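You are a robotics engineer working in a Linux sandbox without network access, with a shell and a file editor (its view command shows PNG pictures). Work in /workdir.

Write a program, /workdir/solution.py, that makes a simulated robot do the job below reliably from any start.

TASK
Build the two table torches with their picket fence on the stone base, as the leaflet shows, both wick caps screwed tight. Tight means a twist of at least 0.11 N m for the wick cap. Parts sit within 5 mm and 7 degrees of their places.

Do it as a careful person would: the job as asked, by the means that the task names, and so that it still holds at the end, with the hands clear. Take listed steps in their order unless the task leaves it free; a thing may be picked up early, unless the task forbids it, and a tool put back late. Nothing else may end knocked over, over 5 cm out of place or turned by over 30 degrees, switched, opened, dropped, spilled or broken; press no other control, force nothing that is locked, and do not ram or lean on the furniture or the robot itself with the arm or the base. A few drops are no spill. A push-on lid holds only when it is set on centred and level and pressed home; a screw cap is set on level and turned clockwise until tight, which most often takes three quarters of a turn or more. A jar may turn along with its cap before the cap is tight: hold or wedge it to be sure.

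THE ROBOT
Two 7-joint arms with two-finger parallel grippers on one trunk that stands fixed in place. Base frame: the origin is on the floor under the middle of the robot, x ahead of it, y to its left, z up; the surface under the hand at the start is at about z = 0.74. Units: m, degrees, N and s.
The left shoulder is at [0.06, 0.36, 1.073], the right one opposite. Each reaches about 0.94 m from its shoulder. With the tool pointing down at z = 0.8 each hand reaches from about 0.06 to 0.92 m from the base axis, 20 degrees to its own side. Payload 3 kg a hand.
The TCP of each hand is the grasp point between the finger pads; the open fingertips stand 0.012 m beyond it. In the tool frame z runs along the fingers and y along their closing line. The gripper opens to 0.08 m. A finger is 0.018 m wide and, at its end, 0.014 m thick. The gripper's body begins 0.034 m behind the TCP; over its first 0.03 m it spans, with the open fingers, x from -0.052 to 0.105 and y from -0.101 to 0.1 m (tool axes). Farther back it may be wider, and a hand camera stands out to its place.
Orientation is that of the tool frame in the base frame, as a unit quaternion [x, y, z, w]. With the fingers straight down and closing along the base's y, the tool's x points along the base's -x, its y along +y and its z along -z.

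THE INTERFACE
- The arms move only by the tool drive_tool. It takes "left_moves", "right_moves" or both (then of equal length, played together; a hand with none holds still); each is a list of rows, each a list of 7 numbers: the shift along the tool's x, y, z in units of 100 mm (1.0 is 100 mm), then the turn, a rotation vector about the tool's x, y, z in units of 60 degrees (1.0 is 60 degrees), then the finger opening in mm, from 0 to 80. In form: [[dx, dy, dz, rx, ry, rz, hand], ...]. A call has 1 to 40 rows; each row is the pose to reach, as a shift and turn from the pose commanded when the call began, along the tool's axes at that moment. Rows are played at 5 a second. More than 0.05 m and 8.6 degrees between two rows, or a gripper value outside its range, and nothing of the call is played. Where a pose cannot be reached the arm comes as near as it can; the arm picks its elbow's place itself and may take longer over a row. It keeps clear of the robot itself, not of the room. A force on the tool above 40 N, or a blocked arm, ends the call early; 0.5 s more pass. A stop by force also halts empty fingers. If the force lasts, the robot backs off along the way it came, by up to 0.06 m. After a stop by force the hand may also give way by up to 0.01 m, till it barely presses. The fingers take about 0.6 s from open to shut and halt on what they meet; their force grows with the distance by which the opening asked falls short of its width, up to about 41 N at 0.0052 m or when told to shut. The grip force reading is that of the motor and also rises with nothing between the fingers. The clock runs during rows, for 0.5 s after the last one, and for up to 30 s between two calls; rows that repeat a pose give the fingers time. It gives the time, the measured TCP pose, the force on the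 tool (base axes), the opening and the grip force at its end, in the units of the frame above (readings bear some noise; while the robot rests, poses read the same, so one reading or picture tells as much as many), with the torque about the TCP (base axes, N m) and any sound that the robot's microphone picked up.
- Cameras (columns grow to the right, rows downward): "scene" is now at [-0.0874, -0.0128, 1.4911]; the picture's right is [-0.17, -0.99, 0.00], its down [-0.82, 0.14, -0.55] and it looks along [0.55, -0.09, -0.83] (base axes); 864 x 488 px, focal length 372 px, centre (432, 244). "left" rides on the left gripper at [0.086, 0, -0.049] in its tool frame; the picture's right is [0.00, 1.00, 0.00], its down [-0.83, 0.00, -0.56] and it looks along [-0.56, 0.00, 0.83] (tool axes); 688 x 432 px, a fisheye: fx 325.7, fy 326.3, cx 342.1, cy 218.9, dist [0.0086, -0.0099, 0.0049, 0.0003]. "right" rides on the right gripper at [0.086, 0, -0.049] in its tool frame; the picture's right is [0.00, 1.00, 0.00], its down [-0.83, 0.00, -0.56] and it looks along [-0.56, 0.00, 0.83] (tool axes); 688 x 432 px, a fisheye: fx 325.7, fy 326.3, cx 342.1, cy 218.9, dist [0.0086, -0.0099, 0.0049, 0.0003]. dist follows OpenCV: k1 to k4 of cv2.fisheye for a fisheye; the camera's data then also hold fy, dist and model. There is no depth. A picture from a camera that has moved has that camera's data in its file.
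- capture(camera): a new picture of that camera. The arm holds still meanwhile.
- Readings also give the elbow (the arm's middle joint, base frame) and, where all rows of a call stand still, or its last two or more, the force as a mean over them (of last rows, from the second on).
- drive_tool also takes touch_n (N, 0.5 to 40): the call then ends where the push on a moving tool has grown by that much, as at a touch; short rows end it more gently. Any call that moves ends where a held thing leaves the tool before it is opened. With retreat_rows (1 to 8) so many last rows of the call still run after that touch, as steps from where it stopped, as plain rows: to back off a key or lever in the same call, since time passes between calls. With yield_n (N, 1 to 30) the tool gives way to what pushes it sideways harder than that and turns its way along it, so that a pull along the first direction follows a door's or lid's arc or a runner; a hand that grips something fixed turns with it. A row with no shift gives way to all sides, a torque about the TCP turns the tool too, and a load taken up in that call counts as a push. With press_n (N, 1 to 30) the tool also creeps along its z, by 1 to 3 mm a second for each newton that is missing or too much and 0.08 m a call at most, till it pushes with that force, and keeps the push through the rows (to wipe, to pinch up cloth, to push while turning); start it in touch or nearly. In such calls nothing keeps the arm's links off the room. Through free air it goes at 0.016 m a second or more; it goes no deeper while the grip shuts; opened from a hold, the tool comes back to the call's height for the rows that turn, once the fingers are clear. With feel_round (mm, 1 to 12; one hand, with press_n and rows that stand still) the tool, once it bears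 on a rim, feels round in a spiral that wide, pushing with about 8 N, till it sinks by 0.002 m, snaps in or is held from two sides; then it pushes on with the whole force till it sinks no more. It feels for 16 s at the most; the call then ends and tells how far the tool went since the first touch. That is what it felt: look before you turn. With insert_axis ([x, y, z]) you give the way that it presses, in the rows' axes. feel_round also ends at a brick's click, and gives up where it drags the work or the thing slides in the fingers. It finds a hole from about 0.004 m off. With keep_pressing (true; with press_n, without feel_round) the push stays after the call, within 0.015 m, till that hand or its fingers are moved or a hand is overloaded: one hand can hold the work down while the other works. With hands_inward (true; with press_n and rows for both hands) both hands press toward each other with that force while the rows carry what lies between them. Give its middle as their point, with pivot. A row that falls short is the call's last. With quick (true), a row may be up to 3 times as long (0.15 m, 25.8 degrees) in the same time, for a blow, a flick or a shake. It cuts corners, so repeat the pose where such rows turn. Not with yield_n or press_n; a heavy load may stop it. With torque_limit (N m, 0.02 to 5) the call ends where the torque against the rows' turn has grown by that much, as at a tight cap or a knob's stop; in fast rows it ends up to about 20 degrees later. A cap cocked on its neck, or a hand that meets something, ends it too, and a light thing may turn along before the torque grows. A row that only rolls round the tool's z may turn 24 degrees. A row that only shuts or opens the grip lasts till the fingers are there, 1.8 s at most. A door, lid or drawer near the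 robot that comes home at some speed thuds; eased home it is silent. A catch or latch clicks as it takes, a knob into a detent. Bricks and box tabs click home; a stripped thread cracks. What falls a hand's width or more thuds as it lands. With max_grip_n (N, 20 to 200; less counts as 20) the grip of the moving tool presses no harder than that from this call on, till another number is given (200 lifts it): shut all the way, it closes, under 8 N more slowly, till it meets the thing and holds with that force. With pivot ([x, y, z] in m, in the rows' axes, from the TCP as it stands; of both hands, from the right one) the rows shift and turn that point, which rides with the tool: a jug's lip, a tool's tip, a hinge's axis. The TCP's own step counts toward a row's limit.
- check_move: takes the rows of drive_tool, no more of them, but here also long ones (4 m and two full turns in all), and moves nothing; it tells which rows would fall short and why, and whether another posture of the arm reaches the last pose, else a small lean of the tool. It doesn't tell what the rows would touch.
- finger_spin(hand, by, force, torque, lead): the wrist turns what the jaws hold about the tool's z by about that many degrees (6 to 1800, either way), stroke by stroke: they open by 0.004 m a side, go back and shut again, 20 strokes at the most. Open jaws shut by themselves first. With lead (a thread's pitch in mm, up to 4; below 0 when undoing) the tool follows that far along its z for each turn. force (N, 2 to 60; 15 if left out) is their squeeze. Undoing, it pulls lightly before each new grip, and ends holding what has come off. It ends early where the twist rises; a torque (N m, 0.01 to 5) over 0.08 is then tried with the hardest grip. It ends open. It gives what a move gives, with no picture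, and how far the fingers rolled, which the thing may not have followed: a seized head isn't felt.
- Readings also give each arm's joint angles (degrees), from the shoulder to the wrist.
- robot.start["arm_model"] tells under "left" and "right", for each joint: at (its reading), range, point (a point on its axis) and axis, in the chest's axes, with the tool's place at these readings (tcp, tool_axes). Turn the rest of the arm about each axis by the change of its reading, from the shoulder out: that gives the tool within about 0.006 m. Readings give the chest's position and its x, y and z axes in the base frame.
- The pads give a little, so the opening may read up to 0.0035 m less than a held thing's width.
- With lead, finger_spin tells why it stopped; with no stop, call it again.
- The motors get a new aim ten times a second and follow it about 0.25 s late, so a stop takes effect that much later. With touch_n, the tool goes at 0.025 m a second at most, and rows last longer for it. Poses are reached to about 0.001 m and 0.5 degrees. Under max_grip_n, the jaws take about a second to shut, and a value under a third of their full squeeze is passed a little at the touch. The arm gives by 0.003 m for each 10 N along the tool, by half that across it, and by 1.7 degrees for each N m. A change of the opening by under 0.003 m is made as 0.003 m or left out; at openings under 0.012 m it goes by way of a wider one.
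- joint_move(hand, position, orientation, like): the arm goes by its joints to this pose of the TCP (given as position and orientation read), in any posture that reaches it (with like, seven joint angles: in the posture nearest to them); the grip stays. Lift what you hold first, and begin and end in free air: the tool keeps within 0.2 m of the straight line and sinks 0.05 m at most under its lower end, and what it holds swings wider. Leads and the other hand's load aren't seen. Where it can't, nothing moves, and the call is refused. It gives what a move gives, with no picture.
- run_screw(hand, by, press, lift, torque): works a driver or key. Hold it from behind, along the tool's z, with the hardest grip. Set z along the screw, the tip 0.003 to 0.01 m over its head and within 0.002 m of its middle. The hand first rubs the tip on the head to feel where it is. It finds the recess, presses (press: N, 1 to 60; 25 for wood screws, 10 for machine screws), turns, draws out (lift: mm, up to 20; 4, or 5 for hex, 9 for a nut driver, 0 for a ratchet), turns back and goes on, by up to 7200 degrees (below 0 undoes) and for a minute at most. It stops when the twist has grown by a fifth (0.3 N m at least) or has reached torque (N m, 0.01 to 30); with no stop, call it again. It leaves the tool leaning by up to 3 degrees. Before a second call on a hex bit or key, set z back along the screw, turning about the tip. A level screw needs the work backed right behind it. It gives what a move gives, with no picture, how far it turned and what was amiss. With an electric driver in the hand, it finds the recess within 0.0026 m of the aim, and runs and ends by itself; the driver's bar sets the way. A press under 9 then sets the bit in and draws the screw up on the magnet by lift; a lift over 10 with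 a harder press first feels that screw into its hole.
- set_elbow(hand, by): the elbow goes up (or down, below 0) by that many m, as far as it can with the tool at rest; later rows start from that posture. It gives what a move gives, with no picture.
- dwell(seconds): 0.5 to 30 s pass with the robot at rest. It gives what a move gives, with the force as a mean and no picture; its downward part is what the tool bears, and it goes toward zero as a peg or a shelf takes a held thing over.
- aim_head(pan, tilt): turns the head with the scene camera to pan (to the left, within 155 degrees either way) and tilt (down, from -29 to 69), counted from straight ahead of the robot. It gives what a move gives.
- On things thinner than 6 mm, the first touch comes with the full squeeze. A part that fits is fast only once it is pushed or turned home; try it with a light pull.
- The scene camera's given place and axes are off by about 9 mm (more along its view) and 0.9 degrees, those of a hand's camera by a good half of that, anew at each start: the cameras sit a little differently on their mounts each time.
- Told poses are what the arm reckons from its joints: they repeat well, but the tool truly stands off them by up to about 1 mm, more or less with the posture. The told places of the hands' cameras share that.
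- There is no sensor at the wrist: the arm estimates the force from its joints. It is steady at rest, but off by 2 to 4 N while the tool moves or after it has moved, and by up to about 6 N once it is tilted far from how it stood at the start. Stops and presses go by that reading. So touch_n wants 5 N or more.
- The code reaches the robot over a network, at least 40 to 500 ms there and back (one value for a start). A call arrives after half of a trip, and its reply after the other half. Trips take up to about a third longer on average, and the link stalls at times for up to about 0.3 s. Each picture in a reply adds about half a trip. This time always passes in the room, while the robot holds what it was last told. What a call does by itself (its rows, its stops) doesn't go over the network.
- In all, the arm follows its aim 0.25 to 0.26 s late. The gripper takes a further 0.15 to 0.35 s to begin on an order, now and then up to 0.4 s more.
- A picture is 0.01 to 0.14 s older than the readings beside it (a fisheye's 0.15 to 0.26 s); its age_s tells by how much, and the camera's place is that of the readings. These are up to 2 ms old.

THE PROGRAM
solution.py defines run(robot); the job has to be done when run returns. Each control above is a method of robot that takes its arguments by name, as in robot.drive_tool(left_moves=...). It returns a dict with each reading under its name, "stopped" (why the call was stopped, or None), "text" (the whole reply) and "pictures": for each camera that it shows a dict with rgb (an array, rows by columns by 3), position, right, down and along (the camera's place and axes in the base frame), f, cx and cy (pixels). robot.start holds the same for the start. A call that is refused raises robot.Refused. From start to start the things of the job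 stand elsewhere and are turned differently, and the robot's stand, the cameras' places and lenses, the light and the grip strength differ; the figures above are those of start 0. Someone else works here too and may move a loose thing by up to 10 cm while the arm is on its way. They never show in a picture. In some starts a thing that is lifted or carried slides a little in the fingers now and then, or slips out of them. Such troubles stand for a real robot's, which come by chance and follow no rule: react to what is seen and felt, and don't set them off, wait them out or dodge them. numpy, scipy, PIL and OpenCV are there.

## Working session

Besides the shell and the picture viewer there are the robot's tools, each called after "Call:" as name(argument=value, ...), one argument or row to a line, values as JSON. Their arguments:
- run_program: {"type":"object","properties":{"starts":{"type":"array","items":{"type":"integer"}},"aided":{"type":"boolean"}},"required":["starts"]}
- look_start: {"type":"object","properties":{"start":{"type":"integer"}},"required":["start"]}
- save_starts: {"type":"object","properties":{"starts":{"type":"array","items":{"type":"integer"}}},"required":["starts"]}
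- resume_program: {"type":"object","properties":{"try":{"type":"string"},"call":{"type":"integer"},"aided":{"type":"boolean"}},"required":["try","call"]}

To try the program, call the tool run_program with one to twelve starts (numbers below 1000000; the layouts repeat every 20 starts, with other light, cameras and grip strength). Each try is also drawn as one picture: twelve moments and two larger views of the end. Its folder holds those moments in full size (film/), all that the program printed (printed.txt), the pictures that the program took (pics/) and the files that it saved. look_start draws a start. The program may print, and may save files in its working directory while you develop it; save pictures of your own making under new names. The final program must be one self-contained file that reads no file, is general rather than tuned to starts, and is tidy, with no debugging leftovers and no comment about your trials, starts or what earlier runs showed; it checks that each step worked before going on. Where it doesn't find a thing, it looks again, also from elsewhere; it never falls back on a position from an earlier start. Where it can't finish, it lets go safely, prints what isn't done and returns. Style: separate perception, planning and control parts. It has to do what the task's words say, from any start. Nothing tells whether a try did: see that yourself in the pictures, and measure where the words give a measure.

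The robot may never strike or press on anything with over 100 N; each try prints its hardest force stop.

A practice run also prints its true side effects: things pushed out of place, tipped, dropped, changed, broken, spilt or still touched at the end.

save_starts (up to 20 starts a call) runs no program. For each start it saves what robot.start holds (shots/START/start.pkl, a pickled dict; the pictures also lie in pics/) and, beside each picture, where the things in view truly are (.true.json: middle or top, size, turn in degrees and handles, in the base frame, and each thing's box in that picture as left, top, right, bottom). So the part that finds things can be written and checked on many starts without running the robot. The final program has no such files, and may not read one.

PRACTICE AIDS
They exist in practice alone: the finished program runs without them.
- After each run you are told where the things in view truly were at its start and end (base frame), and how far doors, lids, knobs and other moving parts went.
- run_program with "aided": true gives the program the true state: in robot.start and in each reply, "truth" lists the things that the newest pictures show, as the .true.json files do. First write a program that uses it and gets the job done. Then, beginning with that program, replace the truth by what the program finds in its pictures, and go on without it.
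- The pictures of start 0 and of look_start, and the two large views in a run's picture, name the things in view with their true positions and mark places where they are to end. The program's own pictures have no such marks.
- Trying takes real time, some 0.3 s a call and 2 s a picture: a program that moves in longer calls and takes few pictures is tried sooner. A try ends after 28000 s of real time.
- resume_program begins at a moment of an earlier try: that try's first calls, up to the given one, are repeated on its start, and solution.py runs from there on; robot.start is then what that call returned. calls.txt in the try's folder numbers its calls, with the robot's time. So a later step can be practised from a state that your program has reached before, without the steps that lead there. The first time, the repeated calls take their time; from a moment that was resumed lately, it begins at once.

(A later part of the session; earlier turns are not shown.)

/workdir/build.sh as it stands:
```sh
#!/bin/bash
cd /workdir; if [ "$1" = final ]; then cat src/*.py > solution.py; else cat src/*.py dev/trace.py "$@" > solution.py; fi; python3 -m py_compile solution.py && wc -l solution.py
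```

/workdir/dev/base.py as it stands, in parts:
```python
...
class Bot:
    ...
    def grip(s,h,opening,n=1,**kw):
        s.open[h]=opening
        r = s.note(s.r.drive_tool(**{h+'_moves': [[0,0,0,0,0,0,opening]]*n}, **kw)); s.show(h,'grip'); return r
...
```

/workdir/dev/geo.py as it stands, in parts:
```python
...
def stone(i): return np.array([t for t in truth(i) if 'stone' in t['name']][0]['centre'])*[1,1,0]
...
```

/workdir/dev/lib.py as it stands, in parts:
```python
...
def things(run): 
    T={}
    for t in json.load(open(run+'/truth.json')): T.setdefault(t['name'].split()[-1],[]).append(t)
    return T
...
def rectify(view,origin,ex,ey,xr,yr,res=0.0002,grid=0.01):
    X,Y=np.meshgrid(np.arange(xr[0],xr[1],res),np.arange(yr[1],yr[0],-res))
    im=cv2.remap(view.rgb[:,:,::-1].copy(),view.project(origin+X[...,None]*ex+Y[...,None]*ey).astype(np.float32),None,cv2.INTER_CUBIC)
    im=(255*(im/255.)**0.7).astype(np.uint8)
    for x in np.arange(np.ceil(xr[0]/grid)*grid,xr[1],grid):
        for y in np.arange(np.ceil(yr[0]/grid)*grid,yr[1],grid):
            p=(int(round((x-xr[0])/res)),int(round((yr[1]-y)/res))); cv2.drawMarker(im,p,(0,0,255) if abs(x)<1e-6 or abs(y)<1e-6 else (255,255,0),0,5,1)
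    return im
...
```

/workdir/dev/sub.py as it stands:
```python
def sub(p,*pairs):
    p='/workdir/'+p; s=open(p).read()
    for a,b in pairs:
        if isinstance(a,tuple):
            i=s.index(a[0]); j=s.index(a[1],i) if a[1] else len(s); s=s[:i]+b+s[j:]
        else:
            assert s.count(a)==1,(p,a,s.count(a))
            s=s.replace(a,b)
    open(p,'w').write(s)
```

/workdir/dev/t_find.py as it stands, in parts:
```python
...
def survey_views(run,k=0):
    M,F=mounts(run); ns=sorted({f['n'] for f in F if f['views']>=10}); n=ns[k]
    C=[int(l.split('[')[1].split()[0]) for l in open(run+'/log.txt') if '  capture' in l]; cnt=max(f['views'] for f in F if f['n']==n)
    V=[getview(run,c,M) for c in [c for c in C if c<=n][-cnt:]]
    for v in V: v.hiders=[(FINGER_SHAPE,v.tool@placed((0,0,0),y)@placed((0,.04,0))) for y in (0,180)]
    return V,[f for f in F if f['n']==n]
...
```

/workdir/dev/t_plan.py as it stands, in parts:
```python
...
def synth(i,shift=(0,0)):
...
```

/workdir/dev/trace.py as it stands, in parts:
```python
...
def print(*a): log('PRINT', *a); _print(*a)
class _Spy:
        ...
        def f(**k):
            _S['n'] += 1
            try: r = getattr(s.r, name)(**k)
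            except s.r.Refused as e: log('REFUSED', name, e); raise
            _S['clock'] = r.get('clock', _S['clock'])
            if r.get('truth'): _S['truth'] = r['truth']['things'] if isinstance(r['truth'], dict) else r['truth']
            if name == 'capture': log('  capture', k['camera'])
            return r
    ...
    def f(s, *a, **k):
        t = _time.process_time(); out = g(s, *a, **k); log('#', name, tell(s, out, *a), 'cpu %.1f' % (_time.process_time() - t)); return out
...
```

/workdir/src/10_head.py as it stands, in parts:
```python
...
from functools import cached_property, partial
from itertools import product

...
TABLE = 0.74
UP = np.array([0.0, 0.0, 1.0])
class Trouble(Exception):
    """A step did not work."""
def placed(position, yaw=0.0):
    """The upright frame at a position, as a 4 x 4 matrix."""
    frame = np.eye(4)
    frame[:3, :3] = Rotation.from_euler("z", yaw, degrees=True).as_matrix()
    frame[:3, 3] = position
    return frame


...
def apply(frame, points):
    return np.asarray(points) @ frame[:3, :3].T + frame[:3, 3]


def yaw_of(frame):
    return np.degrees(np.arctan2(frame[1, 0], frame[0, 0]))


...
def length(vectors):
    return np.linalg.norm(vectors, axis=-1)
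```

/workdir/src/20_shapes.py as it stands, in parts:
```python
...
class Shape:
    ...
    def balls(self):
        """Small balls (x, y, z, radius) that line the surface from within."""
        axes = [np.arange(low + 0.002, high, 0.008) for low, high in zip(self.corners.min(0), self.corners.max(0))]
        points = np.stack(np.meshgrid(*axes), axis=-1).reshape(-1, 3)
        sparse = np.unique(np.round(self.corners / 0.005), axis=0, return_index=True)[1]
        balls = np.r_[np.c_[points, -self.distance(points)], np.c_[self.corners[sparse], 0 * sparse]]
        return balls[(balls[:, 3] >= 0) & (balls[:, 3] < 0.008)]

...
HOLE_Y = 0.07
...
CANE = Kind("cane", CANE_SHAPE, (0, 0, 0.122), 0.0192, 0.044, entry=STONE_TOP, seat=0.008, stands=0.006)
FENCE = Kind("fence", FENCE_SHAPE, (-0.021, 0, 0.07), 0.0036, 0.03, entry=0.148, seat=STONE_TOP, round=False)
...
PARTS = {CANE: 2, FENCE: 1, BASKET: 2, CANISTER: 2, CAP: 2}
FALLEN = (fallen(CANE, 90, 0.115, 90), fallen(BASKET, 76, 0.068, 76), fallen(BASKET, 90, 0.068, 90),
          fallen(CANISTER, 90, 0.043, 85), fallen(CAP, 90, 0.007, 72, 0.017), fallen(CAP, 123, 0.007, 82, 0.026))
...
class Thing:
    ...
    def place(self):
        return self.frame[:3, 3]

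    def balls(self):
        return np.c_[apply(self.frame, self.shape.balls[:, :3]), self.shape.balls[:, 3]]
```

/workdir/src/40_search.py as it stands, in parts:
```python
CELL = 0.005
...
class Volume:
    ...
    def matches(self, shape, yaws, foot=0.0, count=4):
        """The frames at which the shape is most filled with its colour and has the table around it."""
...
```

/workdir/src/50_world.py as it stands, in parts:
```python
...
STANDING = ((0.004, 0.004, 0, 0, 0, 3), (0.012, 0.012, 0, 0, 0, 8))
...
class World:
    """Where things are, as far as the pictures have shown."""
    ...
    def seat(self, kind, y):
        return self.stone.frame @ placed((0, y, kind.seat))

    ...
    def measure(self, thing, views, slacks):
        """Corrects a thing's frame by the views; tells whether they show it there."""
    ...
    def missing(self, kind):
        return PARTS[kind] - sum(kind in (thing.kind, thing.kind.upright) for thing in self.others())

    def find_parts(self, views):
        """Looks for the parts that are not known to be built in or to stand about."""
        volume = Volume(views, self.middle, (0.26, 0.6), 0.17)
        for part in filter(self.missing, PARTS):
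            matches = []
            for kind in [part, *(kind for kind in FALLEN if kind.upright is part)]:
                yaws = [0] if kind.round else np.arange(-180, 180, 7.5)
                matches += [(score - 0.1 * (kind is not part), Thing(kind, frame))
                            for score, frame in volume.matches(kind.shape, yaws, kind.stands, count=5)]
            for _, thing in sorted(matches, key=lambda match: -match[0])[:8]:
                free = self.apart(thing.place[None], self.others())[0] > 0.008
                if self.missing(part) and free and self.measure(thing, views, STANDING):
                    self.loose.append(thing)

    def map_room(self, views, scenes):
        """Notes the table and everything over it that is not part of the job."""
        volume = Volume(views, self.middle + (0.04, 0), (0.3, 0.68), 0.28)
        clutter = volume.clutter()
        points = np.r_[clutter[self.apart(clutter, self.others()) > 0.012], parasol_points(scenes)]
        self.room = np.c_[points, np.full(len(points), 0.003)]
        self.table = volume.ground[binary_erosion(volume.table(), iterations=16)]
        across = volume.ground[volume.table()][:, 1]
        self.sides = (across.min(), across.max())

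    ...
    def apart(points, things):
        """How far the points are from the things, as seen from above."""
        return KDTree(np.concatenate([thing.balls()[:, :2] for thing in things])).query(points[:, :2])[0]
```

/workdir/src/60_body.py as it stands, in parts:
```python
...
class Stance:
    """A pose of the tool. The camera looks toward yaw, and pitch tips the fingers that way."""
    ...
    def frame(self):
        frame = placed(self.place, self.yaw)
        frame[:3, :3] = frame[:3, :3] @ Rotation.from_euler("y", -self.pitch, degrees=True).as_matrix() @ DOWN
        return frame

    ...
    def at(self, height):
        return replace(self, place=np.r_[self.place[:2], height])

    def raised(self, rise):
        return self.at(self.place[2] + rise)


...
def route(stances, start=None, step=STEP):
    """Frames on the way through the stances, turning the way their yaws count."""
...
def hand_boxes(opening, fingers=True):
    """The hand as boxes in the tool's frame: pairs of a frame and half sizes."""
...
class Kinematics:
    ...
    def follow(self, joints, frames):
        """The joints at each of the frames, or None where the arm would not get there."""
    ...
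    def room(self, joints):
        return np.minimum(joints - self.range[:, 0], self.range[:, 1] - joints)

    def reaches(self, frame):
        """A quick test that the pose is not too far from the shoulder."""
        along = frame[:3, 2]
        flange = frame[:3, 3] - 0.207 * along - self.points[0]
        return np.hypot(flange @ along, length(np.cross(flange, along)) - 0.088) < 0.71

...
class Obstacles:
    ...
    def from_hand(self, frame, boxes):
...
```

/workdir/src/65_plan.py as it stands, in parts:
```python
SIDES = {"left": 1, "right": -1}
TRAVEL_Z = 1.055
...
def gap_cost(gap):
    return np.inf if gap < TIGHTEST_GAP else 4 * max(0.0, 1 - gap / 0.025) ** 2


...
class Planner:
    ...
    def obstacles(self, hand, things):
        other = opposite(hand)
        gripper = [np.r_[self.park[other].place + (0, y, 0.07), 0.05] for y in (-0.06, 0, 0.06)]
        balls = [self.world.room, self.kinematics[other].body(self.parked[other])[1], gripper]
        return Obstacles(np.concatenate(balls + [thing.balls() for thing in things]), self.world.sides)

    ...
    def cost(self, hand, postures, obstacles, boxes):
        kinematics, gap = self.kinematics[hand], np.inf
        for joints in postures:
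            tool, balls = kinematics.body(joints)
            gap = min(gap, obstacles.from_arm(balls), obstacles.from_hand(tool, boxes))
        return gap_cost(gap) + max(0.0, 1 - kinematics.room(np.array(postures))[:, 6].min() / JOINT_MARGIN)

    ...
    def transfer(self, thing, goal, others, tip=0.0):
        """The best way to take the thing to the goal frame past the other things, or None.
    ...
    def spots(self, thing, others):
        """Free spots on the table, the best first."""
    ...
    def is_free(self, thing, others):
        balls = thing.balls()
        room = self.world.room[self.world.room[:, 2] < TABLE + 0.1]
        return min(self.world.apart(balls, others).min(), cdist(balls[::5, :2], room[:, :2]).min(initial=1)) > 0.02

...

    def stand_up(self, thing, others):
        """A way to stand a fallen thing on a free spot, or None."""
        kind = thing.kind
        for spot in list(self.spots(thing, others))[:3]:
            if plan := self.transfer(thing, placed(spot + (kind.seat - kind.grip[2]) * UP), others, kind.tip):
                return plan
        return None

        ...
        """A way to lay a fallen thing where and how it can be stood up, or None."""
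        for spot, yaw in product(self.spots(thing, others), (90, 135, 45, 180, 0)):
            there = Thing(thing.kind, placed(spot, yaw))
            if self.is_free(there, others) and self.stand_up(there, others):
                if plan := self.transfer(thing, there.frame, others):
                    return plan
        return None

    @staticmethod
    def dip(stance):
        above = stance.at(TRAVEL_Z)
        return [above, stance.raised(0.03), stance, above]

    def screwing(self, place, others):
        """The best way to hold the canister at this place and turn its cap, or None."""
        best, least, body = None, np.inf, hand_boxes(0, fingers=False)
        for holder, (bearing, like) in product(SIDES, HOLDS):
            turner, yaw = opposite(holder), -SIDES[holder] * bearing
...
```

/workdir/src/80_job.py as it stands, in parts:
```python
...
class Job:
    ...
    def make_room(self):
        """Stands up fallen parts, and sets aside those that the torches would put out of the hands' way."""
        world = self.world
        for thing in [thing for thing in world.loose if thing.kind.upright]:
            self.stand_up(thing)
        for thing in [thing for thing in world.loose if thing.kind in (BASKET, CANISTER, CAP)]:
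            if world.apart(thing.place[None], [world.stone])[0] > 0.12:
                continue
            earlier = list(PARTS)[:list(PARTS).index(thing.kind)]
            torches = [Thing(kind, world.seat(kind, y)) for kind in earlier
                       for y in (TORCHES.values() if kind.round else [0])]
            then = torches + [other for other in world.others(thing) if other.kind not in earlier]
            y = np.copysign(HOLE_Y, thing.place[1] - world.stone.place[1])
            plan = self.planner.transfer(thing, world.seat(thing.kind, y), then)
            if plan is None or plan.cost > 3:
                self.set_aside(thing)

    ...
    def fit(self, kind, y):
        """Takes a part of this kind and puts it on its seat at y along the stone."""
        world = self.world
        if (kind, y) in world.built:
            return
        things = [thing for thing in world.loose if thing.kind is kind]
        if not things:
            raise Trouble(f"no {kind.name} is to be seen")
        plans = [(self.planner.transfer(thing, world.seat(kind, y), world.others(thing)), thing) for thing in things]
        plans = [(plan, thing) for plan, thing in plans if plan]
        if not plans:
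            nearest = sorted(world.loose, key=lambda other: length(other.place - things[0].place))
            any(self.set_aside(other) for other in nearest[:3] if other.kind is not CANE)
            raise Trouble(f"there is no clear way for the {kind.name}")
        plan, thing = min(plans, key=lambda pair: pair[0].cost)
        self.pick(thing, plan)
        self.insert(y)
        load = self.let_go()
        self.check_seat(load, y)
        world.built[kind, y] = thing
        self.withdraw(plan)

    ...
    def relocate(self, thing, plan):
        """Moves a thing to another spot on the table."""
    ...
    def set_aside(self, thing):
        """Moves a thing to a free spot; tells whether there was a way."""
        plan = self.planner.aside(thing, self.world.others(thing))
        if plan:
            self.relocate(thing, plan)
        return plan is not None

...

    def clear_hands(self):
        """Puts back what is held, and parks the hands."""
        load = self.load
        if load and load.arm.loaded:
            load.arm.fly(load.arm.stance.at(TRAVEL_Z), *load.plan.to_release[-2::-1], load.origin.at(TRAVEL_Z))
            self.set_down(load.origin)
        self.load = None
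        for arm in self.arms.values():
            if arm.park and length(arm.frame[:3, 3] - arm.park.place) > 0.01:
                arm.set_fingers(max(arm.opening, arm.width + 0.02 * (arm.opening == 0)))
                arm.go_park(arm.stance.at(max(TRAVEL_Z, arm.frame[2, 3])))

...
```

```bash
cd /workdir/dev; cat > t_up2.py <<'E'
from t_plan import *
def why(pl,hand,st,ob,B):
    if not -120 < -SIDES[hand]*st.yaw < 230: return None
    if not pl.kinematics[hand].reaches(st.at(TRAVEL_Z).frame): return 'R'
    if gap_cost(ob.from_hand(st.frame,B))==np.inf: return 'G'
    if gap_cost(ob.from_hand(st.raised(.04).frame,B))==np.inf: return 'g'
    q=pl.kinematics[hand].follow(pl.parked[hand],route([pl.park[hand],*pl.dip(st)]))
    if q is None: return 'K'
    return '%.1f'%pl.cost(hand,q,ob,B)
rng=np.random.default_rng(int(sys.argv[1]))
for i in map(int,sys.argv[1:]):
    w,pl=synth(i); c=w.stone.place; w.middle=c[:2]; w.apart=World.apart
    w.table=np.stack(np.meshgrid(np.arange(c[0]-.12,c[0]+.26,CELL),np.arange(c[1]-.475,c[1]+.54,CELL),indexing='ij'),-1).reshape(-1,2)
    for k in FALLEN:
        old=[t for t in w.loose if t.kind is k.upright][rng.integers(2)]; order=list(PARTS); j=order.index(k.upright)
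        others=[w.stone]+[t for t in w.loose if t is not old and order.index(t.kind)>=j]+[Thing(q,w.stone.frame@placed([0,y,q.seat])) for q in order[:j] for y in ((HOLE_Y,-HOLE_Y) if q.round else (0,))]
        for _ in range(50):
            th=Thing(k,placed([*old.place[:2]+rng.normal(size=2)*.035,TABLE],rng.uniform(-180,180)))
            if w.apart(th.balls(),others).min()>.005 and cdist(th.balls()[:,:2],w.room[w.room[:,2]<.8,:2]).min()>.005: break
        hand='left' if th.place[1]>0 else 'right'; ob=pl.obstacles(hand,others); B=hand_boxes(k.opening+.004)
        print(i,k.name,k.tip,(th.place-c)[:2].round(2),round(yaw_of(th.frame)),'spots',[(s-c)[:2].round(2).tolist() for s in pl.spots(th,others)])
        print('   grasp',*['%d:%s'%(y,'/'.join(why(pl,hand,Stance(apply(th.frame,k.grip),y,p),ob,B) for p in (-24,-12,0,12,24))) for y in yaw_of(th.frame)+np.arange(-810,631,180) if -120 < -SIDES[hand]*y < 230])
        for s in list(pl.spots(th,others))[:2]:
            hand='left' if s[1]>0 else 'right'; ob=pl.obstacles(hand,others)
            print('   rel',*['%d:%s'%(y,why(pl,hand,Stance(s+k.seat*UP,y,24-k.tip),ob,hand_boxes(0,False))) for y in range(-210,226,30) if -120 < -SIDES[hand]*y < 230])
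E
python3 t_up2.py 3 18
```

```text
3 cane 90 [-0.07  0.24] -101 spots [[-0.02, 0.4], [0.18, 0.08], [0.2, 0.01], [-0.09, 0.41], [0.11, -0.24], [-0.06, 0.27]]
   grasp -191:G/G/G/G/G -11:G/G/G/G/G
   rel -210:K -180:K -150:1.2 -120:G -90:G -60:G -30:G 0:G 30:G 60:G 90:inf
   rel -210:K -180:0.0 -150:0.0 -120:G -90:R -60:R -30:R 0:R 30:R 60:inf 90:inf
3 basket 76 [-0.16  0.21] 66 spots [[-0.02, 0.4], [-0.12, 0.22], [0.18, 0.08], [0.2, 0.01], [-0.09, 0.41], [0.11, -0.24]]
   grasp -204:G/G/G/G/G -24:G/G/G/G/G
   rel -210:G -180:G -150:G -120:G -90:G -60:G -30:G 0:G 30:G 60:G 90:inf
   rel -210:G -180:K -150:K -120:0.0 -90:1.2 -60:1.6 -30:1.5 0:G 30:G 60:G 90:G
3 basket 90 [-0.14  0.2 ] 136 spots [[-0.12, 0.22], [-0.02, 0.4], [0.18, 0.08], [0.2, 0.01], [-0.09, 0.41], [0.11, -0.24]]
   grasp -133:K/K/2.4/2.7/G 46:1.3/0.0/K/K/K
   rel -210:G -180:K -150:K -120:0.4 -90:G -60:G -30:G 0:G 30:G 60:G 90:G
   rel -210:G -180:G -150:G -120:G -90:G -60:G -30:G 0:G 30:G 60:G 90:inf
3 canister 85 [-0.06 -0.17] -38 spots [[-0.12, -0.23], [0.11, -0.26], [0.08, -0.35], [0.16, -0.34], [0.13, -0.2], [0.09, -0.42]]
   grasp 51:G/inf/1.0/2.5/G
   rel -90:G -60:G -30:G 0:G 30:G 60:inf 90:inf 120:2.1 150:K 180:K 210:K
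   rel -90:G -60:G -30:G 0:G 30:G 60:G 90:G 120:G 150:G 180:G 210:G
3 cap 72 [-0.19 -0.36] -75 spots [[-0.1, -0.3], [-0.12, -0.36], [-0.05, -0.26], [-0.12, -0.23], [0.02, -0.28], [0.08, -0.35]]
   grasp 15:K/K/K/K/K 195:K/K/K/K/K
   rel -90:1.8 -60:1.8 -30:1.9 0:1.9 30:1.9 60:inf 90:1.8 120:K 150:K 180:K 210:K
   rel -90:inf -60:G -30:2.2 0:2.9 30:2.4 60:2.7 90:1.8 120:K 150:K 180:K 210:K
3 cap 82 [-0.01 -0.39] 22 spots [[-0.01, -0.39], [0.04, -0.35], [-0.03, -0.32], [-0.08, -0.37], [0.09, -0.42], [0.02, -0.28]]
   grasp -67:inf/0.7/1.1/K/1.7 112:2.4/0.7/0.1/0.9/inf
   rel -90:inf -60:G -30:inf 0:2.2 30:2.2 60:2.2 90:2.1 120:2.1 150:2.2 180:K 210:K
   rel -90:inf -60:inf -30:inf 0:inf 30:inf 60:2.2 90:2.2 120:2.1 150:2.2 180:K 210:K
18 cane 90 [-0.05  0.35] 167 spots [[-0.02, 0.4], [-0.09, 0.41], [0.18, 0.08], [0.16, 0.02], [-0.06, 0.27], [0.13, 0.16]]
   grasp -102:G/G/G/G/G 77:G/G/G/G/G
   rel -210:K -180:K -150:0.7 -120:0.6 -90:G -60:R -30:R 0:R 30:R 60:R 90:inf
   rel -210:K -180:K -150:1.3 -120:G -90:G -60:1.5 -30:R 0:R 30:R 60:inf 90:inf
18 basket 76 [-0.1   0.26] 16 spots [[-0.02, 0.4], [-0.12, 0.22], [0.18, 0.08], [-0.07, 0.25], [-0.09, 0.41], [0.16, 0.02]]
   grasp -73:0.7/3.0/G/G/G 106:G/G/G/G/G
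   rel -210:G -180:G -150:G -120:inf -90:G -60:G -30:R 0:R 30:R 60:G 90:inf
   rel -210:G -180:2.5 -150:0.0 -120:0.0 -90:1.2 -60:1.5 -30:R 0:R 30:G 60:G 90:G
18 basket 90 [-0.15  0.29] -47 spots [[-0.12, 0.35], [-0.09, 0.41], [-0.02, 0.4], [0.18, 0.08], [0.16, 0.02], [-0.06, 0.27]]
   grasp -137:G/G/G/G/G 42:G/G/G/G/G
   rel -210:K -180:K -150:G -120:G -90:G -60:G -30:R 0:R 30:inf 60:inf 90:inf
   rel -210:K -180:K -150:0.3 -120:G -90:G -60:G -30:R 0:R 30:R 60:inf 90:inf
18 canister 85 [-0.21 -0.26] 61 spots [[-0.11, -0.33], [-0.09, -0.4], [-0.04, -0.36], [0.04, -0.35], [0.02, -0.41], [-0.12, -0.24]]
   grasp -29:0.0/0.0/0.0/0.0/inf 150:0.1/0.0/0.0/0.0/1.1
   rel -90:inf -60:inf -30:G 0:R 30:G 60:G 90:G 120:G 150:0.8 180:K 210:K
   rel -90:G -60:G -30:R 0:R 30:R 60:1.4 90:G 120:0.8 150:0.8 180:K 210:G
18 cap 72 [-0.01 -0.22] -2 spots [[-0.01, -0.26], [0.07, -0.26], [-0.06, -0.29], [0.01, -0.33], [0.08, -0.33], [-0.04, -0.36]]
   grasp -91:1.7/0.8/1.9/G/G 88:inf/0.8/0.1/0.9/1.7
   rel -90:1.9 -60:1.9 -30:R 0:R 30:R 60:R 90:inf 120:G 150:1.9 180:1.8 210:K
   rel -90:1.9 -60:R -30:R 0:R 30:R 60:R 90:R 120:inf 150:1.9 180:1.8 210:inf
18 cap 82 [-0.11 -0.12] 13 spots [[-0.12, -0.24], [-0.05, -0.28], [-0.1, -0.31], [0.02, -0.28], [-0.04, -0.35], [0.07, -0.25]]
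   grasp -76:G/G/G/G/G 103:G/G/G/G/G
   rel -90:2.2 -60:2.2 -30:G 0:R 30:R 60:inf 90:G 120:2.2 150:2.2 180:K 210:K
   rel -90:inf -60:2.4 -30:R 0:R 30:R 60:inf 90:inf 120:2.7 150:2.2 180:K 210:K
```

```bash
cd /workdir/dev; cat > v1.py <<'E'
from t_find import *
ims=[]
for run in ('019_start3','019_start27'):
    run='/workdir/runs/'+run; V,F=survey_views(run,1); f=[f for f in F if f['name'].startswith('cane_') and f['support']>.5][0]; W=np.array(f['frame']); print(f['support'],W[:3,3],yaw_of(W))
    for v in sorted(V,key=lambda v:length(v.eye-W[:3,3]))[:4]:
        ims.append(rectify(v,W[:3,3]+.01*UP,W[:3,1],-W[:3,0],(-.13,.04),(-.025,.025),res=.0003))
cv2.imwrite('/workdir/view/a.png',np.vstack([np.hstack(ims[i:i+2]) for i in range(0,8,2)]))
E
python3 v1.py; grep SLIP ../runs/018_start3/log.txt | cut -c1-330
```

```text
0.717948717948718 [0.4528 0.3022 0.74  ] 148.07010969793632
0.599479843953186 [0.4768 0.3128 0.74  ] 176.00793122727194
[31 30] SLIP 0 canister 1.2s h10 dz-1 dxy0 t0 w40.6 f36 | 2.5s h20 dz-1 dxy0 t0 w40.6 f36 | 4.0s h30 dz-1 dxy0 t0 w40.6 f36 | 5.5s h45 dz-1 dxy0 t0 w40.6 f36 | 7.0s h60 dz-1 dxy0 t0 w40.6 f36 | 8.4s h60 dz-1 dxy0 t0 w40.6 f36 | 9.7s h60 dz-1 dxy0 t0 w40.6 f36 | 11.4s h80 dz-1 dxy1 t0 w40.6 f36 | 13.1s h100 dz-1 dxy0 t0 w40.6 f36
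[61 64] SLIP 1 cane 1.4s h10 dz-0 dxy1 t1 w19.2 f36 | 2.7s h20 dz1 dxy1 t1 w19.2 f36 | 4.0s h30 dz0 dxy1 t1 w19.2 f36 | 5.5s h45 dz0 dxy1 t1 w19.2 f36 | 7.0s h60 dz-0 dxy1 t1 w19.2 f36 | 8.4s h60 dz0 dxy1 t1 w19.2 f35 | 9.7s h60 dz0 dxy1 t1 w19.2 f36 | 11.4s h80 dz1 dxy1 t1 w19.2 f35 | 12.9s h100 dz1 dxy1 t1 w19.2 f36 | 14.2s h1
[69 82] SLIP 2 stopped in row 1 (right hand): the force on the tool passed its limit at 40 N (the readings are from after the stop); the commanded pose is now the measured one
[98 112] SLIP 3 cane 1.2s h10 dz0 dxy0 t1 w19.2 f36 | 2.7s h20 dz0 dxy1 t0 w19.2 f36 | 4.2s h30 dz-0 dxy0 t0 w19.2 f36 | 5.8s h45 dz0 dxy0 t0 w19.2 f36 | 7.3s h60 dz0 dxy0 t1 w19.2 f36 | 8.6s h60 dz0 dxy0 t0 w19.2 f35 | 9.9s h60 dz0 dxy1 t0 w19.2 f36 | 11.6s h80 dz0 dxy1 t1 w19.2 f36 | 13.4s h100 dz0 dxy1 t0 w19.2 f36 | 14.7s h1
[128 148] SLIP 4 canister 1.2s h10 dz-1 dxy1 t0 w40.6 f36 | 2.7s h20 dz-0 dxy0 t0 w40.6 f36 | 4.2s h30 dz-1 dxy0 t0 w40.6 f36 | 5.8s h45 dz-1 dxy0 t1 w40.6 f36 | 7.3s h60 dz-1 dxy0 t0 w40.6 f36 | 8.6s h60 dz-1 dxy0 t0 w40.6 f36 | 9.9s h60 dz-1 dxy0 t0 w40.6 f36 | 11.6s h80 dz-1 dxy0 t1 w40.6 f36 | 13.4s h100 dz-1 dxy0 t0 w40.6 f
[158 183] SLIP 5 cane 1.4s h10 dz-1 dxy1 t1 w19.2 f36 | 2.9s h20 dz0 dxy1 t1 w19.2 f36 | 4.5s h30 dz0 dxy0 t0 w19.2 f36 | 6.0s h45 dz-0 dxy0 t0 w19.2 f36 | 7.5s h60 dz0 dxy0 t1 w19.2 f36 | 8.8s h60 dz0 dxy0 t1 w19.2 f36 | 10.1s h60 dz-0 dxy1 t0 w19.2 f36 | 11.6s h80 dz-0 dxy1 t1 w19.2 f36 | 13.1s h100 dz0 dxy1 t1 w19.2 f36 | 14.
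[164 197] SLIP 6 the right arm fell short
[178 217] SLIP 7 cane 1.4s h10 dz0 dxy1 t1 w19.2 f36 | 2.9s h20 dz0 dxy1 t0 w19.2 f36 | 4.2s h30 dz-30 dxy2 t0 w0.0 f27 | LOST
[207 246] SLIP 8 canister 1.2s h10 dz-1 dxy0 t0 w40.6 f36 | 2.5s h20 dz-1 dxy0 t0 w40.6 f36 | 4.0s h30 dz-1 dxy1 t0 w40.6 f36 | 5.5s h45 dz-1 dxy0 t0 w40.6 f36 | 7.0s h60 dz-1 dxy0 t0 w40.6 f36 | 8.3s h60 dz-1 dxy0 t0 w40.6 f36 | 9.7s h60 dz-1 dxy0 t0 w40.6 f36 | 11.2s h80 dz-1 dxy0 t0 w40.6 f36 | 12.9s h100 dz-1 dxy0 t0 w40.6 f
[237 280] SLIP 9 cane 1.4s h10 dz-0 dxy0 t0 w19.2 f37 | 2.7s h20 dz-0 dxy0 t1 w19.2 f37 | 4.0s h30 dz0 dxy0 t0 w19.2 f36 | 5.5s h45 dz1 dxy0 t1 w19.2 f36 | 7.0s h60 dz1 dxy0 t0 w19.2 f36 | 8.3s h60 dz-0 dxy0 t0 w19.2 f36 | 9.6s h60 dz0 dxy0 t0 w19.2 f36 | 11.4s h80 dz1 dxy1 t1 w19.2 f36 | 13.1s h100 dz-0 dxy0 t1 w19.2 f36 | 14.4
[245 299] SLIP 10 stopped in row 1 (right hand): the force on the tool passed its limit at 40 N (the readings are from after the stop); the commanded pose is now the measured one
[274 328] SLIP 11 cane 1.4s h10 dz0 dxy1 t0 w19.2 f36 | 2.9s h20 dz0 dxy1 t0 w19.2 f36 | 4.2s h30 dz0 dxy0 t0 w19.2 f36 | 5.7s h45 dz0 dxy1 t1 w19.2 f36 | 7.2s h60 dz1 dxy1 t0 w19.2 f36 | 8.5s h60 dz1 dxy1 t0 w19.2 f36 | 9.9s h60 dz1 dxy1 t0 w19.2 f36 | 11.4s h80 dz1 dxy1 t0 w19.2 f36 | 12.9s h100 dz1 dxy1 t0 w19.2 f36 | 14.2s h
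[290 353] SLIP 12 canister 1.4s h10 dz-0 dxy0 t1 w40.6 f36 | 2.9s h20 dz-0 dxy1 t1 w40.6 f36 | 4.2s h30 dz-0 dxy0 t0 w40.6 f36 | 5.5s h45 dz-56 dxy39 t89 w30.6 f0 | LOST
[320 386] SLIP 13 cane 1.4s h10 dz-0 dxy1 t1 w19.1 f36 | 2.7s h20 dz-0 dxy1 t0 w19.1 f36 | 4.0s h30 dz0 dxy0 t1 w19.1 f36 | 5.6s h45 dz-0 dxy1 t1 w19.1 f36 | 7.1s h60 dz-0 dxy1 t0 w19.1 f36 | 8.4s h60 dz0 dxy1 t1 w19.1 f36 | 9.7s h60 dz0 dxy1 t0 w19.1 f36 | 11.4s h80 dz0 dxy1 t1 w19.0 f36 | 12.9s h100 dz1 dxy1 t1 w19.0 f36 | 14.
```

View /workdir/view/a.png

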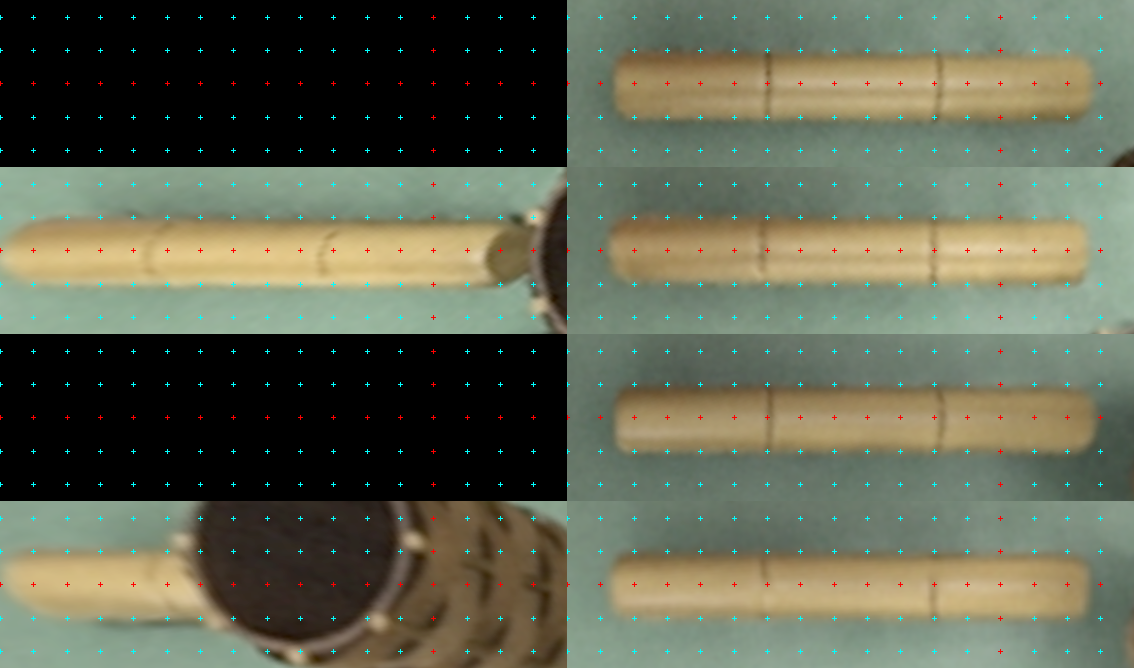

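```bash
cd /workdir/dev; python3 - <<'E'
from sub import sub
sub('src/65_plan.py',(('    def stand_up(self','    @staticmethod\n    def dip'),'''    def stand_up(self, thing, others, spots=None):
        """A way to stand a fallen thing on a free spot, or None."""
        kind = thing.kind
        for spot in spots or self.spots(thing, others):
            if plan := self.transfer(thing, placed(spot + (kind.seat - kind.grip[2]) * UP), others, kind.tip):
                return plan
        return None

    def lay_ready(self, thing, others):
        """A way to lay a fallen thing where and how it can be stood up, or None."""
        for spot, yaw in product(self.spots(thing, others), range(0, 360, 45)):
            there = Thing(thing.kind, placed(spot, yaw))
            if self.is_free(there, others) and (plan := self.transfer(thing, there.frame, others)):
                if self.stand_up(there, others, [spot]):
                    return plan
        return None

'''))
sub('src/80_job.py',
(('        """Stands up fallen parts, and sets','            earlier = list'),'''        """Sets aside the parts that the torches would put out of the hands' way."""
        world = self.world
        for thing in [thing for thing in world.loose if thing.kind not in (CANE, FENCE)]:
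            if world.apart(thing.place[None], [world.stone])[0] > 0.12:
                continue
            if thing.kind.upright:
                self.set_aside(thing)
                continue
'''),
(('        things = [thing for thing in world.loose if thing.kind is kind]','        plan, thing = min('),'''        things = [thing for thing in world.loose if thing.kind is kind] or [self.stand_up(kind)]
        plans = [(self.planner.transfer(thing, world.seat(kind, y), world.others(thing)), thing) for thing in things]
        plans = [(plan, thing) for plan, thing in plans if plan]
        if not plans:
            raise self.clear_round(things[0])
'''),
(('    def stand_up(self','    def clear_hands'),'''    def clear_round(self, thing):
        """Sets aside a part that is near a thing the hands cannot get at; gives the trouble to report."""
        near = [other for other in self.world.loose if other is not thing and other.kind is not CANE]
        near.sort(key=lambda other: length(other.place - thing.place))
        any(map(self.set_aside, [*near[:2], thing]))
        return Trouble(f"there was no clear way for the {thing.kind.name}")

    def stand_up(self, kind):
        """Stands a fallen part of this kind on its foot, if need be after laying it where the hands can do that."""
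        for thing in [thing for thing in self.world.loose if thing.kind.upright is kind]:
            for _ in range(2):
                others = self.world.others(thing)
                if plan := self.planner.stand_up(thing, others) or self.planner.lay_ready(thing, others):
                    self.relocate(thing, plan)
                if thing.kind is kind:
                    return thing
                if plan is None:
                    raise self.clear_round(thing)
        raise Trouble(f"no upright {kind.name} is to be seen")

'''))
sub('src/50_world.py',(('            for _, thing in sorted(matches','    def map_room'),'''            matches.sort(key=lambda match: -match[0])
            free = (thing for _, thing in matches if self.apart(thing.place[None], self.others())[0] > 0.008)
            for thing in islice(free, 8):
                if self.missing(part) and self.measure(thing, views, STANDING):
                    self.loose.append(thing)

'''))
sub('src/10_head.py',('import product','import islice, product'))
sub('dev/t_up.py',("others=[w.stone]+[t for t in w.loose if t is not old and order.index(t.kind)>=j]+[Thing(q,w.stone.frame@placed([0,y,q.seat])) for q in order[:j] for y in ((HOLE_Y,-HOLE_Y) if q.round else (0,))]",
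"others=[w.stone]+[t for t in w.loose if order.index(t.kind)>j]+[Thing(q,w.stone.frame@placed([0,y,q.seat])) for q in order[:j] for y in ((HOLE_Y,-HOLE_Y) if q.round else (0,))]+[Thing(k.upright,w.stone.frame@placed([0,HOLE_Y,k.upright.seat]))]"))
E
(python3 t_up.py 3 18 5 > /tmp/u1 &  python3 t_up.py 0 9 12 > /tmp/u2; wait); cat /tmp/u1 /tmp/u2
```

```text
3 cane 90 [-0.07  0.24] -101 lay None None 1s
3 basket 76 [-0.16  0.21] 66 direct left y-24 p-12 -> y-135 p-88 at [-0.12  0.23] cost 3.8 1s
3 basket 90 [-0.14  0.2 ] 136 direct left y46 p12 -> y-135 p-78 at [-0.12  0.23] cost 3.7 1s
3 canister 85 [-0.06 -0.17] -38 lay 0 right y51 p0 -> y90 p0 at [-0.08 -0.25] cost 1.0 1s
3 cap 72 [-0.19 -0.36] -75 lay None None 6s
3 cap 82 [-0.01 -0.39] 22 direct right y-67 p24 -> y15 p-58 at [-0.01 -0.39] cost 6.5 0s
18 cane 90 [-0.05  0.35] 167 lay None None 1s
18 basket 76 [-0.1   0.26] 16 direct left y-73 p0 -> y-120 p-76 at [-0.1   0.26] cost 3.1 0s
18 basket 90 [-0.15  0.29] -47 direct left y-137 p12 -> y-120 p-78 at [-0.12  0.33] cost 3.3 0s
18 canister 85 [-0.21 -0.26] 61 direct right y-29 p12 -> y135 p-73 at [-0.1 -0.3] cost 6.1 0s
18 cap 72 [-0.01 -0.22] -2 lay 0 right y88 p0 -> y90 p0 at [-0.01 -0.26] cost 0.9 1s
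18 cap 82 [-0.11 -0.12] 13 lay None None 2s
5 cane 90 [0.23 0.2 ] -7 lay None None 7s
5 basket 76 [-0.12  0.24] 152 lay None None 25s
5 basket 90 [-0.13  0.29] 123 lay 0 left y33 p-24 -> y-90 p-24 at [-0.05  0.31] cost 2.0 12s
5 canister 85 [ 0.03 -0.31] 115 direct right y25 p24 -> y135 p-61 at [ 0.05 -0.31] cost 4.9 0s
5 cap 72 [-0.04 -0.23] -86 direct right y184 p24 -> y-15 p-48 at [-0.05 -0.26] cost 6.5 1s
5 cap 82 [ 0.12 -0.13] 43 lay None None 2s
0 cane 90 [0.01 0.23] 165 lay None None 1s
0 basket 76 [0.07 0.19] -96 lay 45 left y-186 p0 -> y-44 p0 at [-0.01  0.42] cost 4.2 12s
0 basket 90 [0.13 0.24] 14 lay None None 5s
0 canister 85 [-0.04 -0.31] -165 direct right y104 p24 -> y-75 p-61 at [-0.05 -0.28] cost 5.0 1s
0 cap 72 [-0.04 -0.36] 79 lay 0 right y-11 p0 -> y-90 p0 at [-0.04 -0.36] cost 0.9 2s
0 cap 82 [ 0.05 -0.38] 5 direct right y-85 p24 -> y75 p-58 at [ 0.03 -0.37] cost 6.8 0s
9 cane 90 [0.07 0.26] 19 lay None None 1s
9 basket 76 [-0.07  0.41] -128 direct left y-217 p24 -> y-75 p-52 at [-0.05  0.41] cost 4.4 1s
9 basket 90 [-0.01  0.4 ] 55 direct left y-35 p24 -> y-120 p-66 at [-0.02  0.4 ] cost 3.5 0s
9 canister 85 [-0.02 -0.43] 160 lay 0 right y-110 p12 -> y90 p12 at [ 0.03 -0.38] cost 3.2 4s
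9 cap 72 [-0.09 -0.28] -43 direct right y227 p24 -> y0 p-48 at [-0.09 -0.28] cost 6.8 1s
9 cap 82 [ 0.08 -0.06] 172 lay None None 3s
12 cane 90 [0.1  0.18] -1 lay None None 10s
12 basket 76 [-0.13  0.22] -66 direct left y-155 p12 -> y-45 p-64 at [-0.12  0.33] cost 4.1 1s
12 basket 90 [-0.18  0.07] -109 direct right y161 p0 -> y210 p-90 at [-0.12  0.33] cost 4.4 1s
12 canister 85 [-0.01 -0.18] 176 direct right y85 p24 -> y135 p-61 at [ 0.1  -0.29] cost 6.9 0s
12 cap 72 [-0.11 -0.35] -7 direct right y-96 p24 -> y0 p-48 at [-0.12 -0.34] cost 6.1 0s
12 cap 82 [ 0.02 -0.14] 56 lay None None 2s
```

```bash
cd /workdir; ./build.sh; cd dev; python3 t_find.py '019_start3' | cut -c1-300
```

```text
1636 solution.py
s/019_start3 7.9s [0.76, 0.79, 0.76, 0.77, 0.85, 0.94, 0.95, 0.8, 0.87]
   cane [-1  0] cane [-1  0] fence [-1  0] basket [-1  1] basket [-1  1] canister [-1 -1] canister [-2 -1] cap [-2 -1] cap [-2 -2]
```

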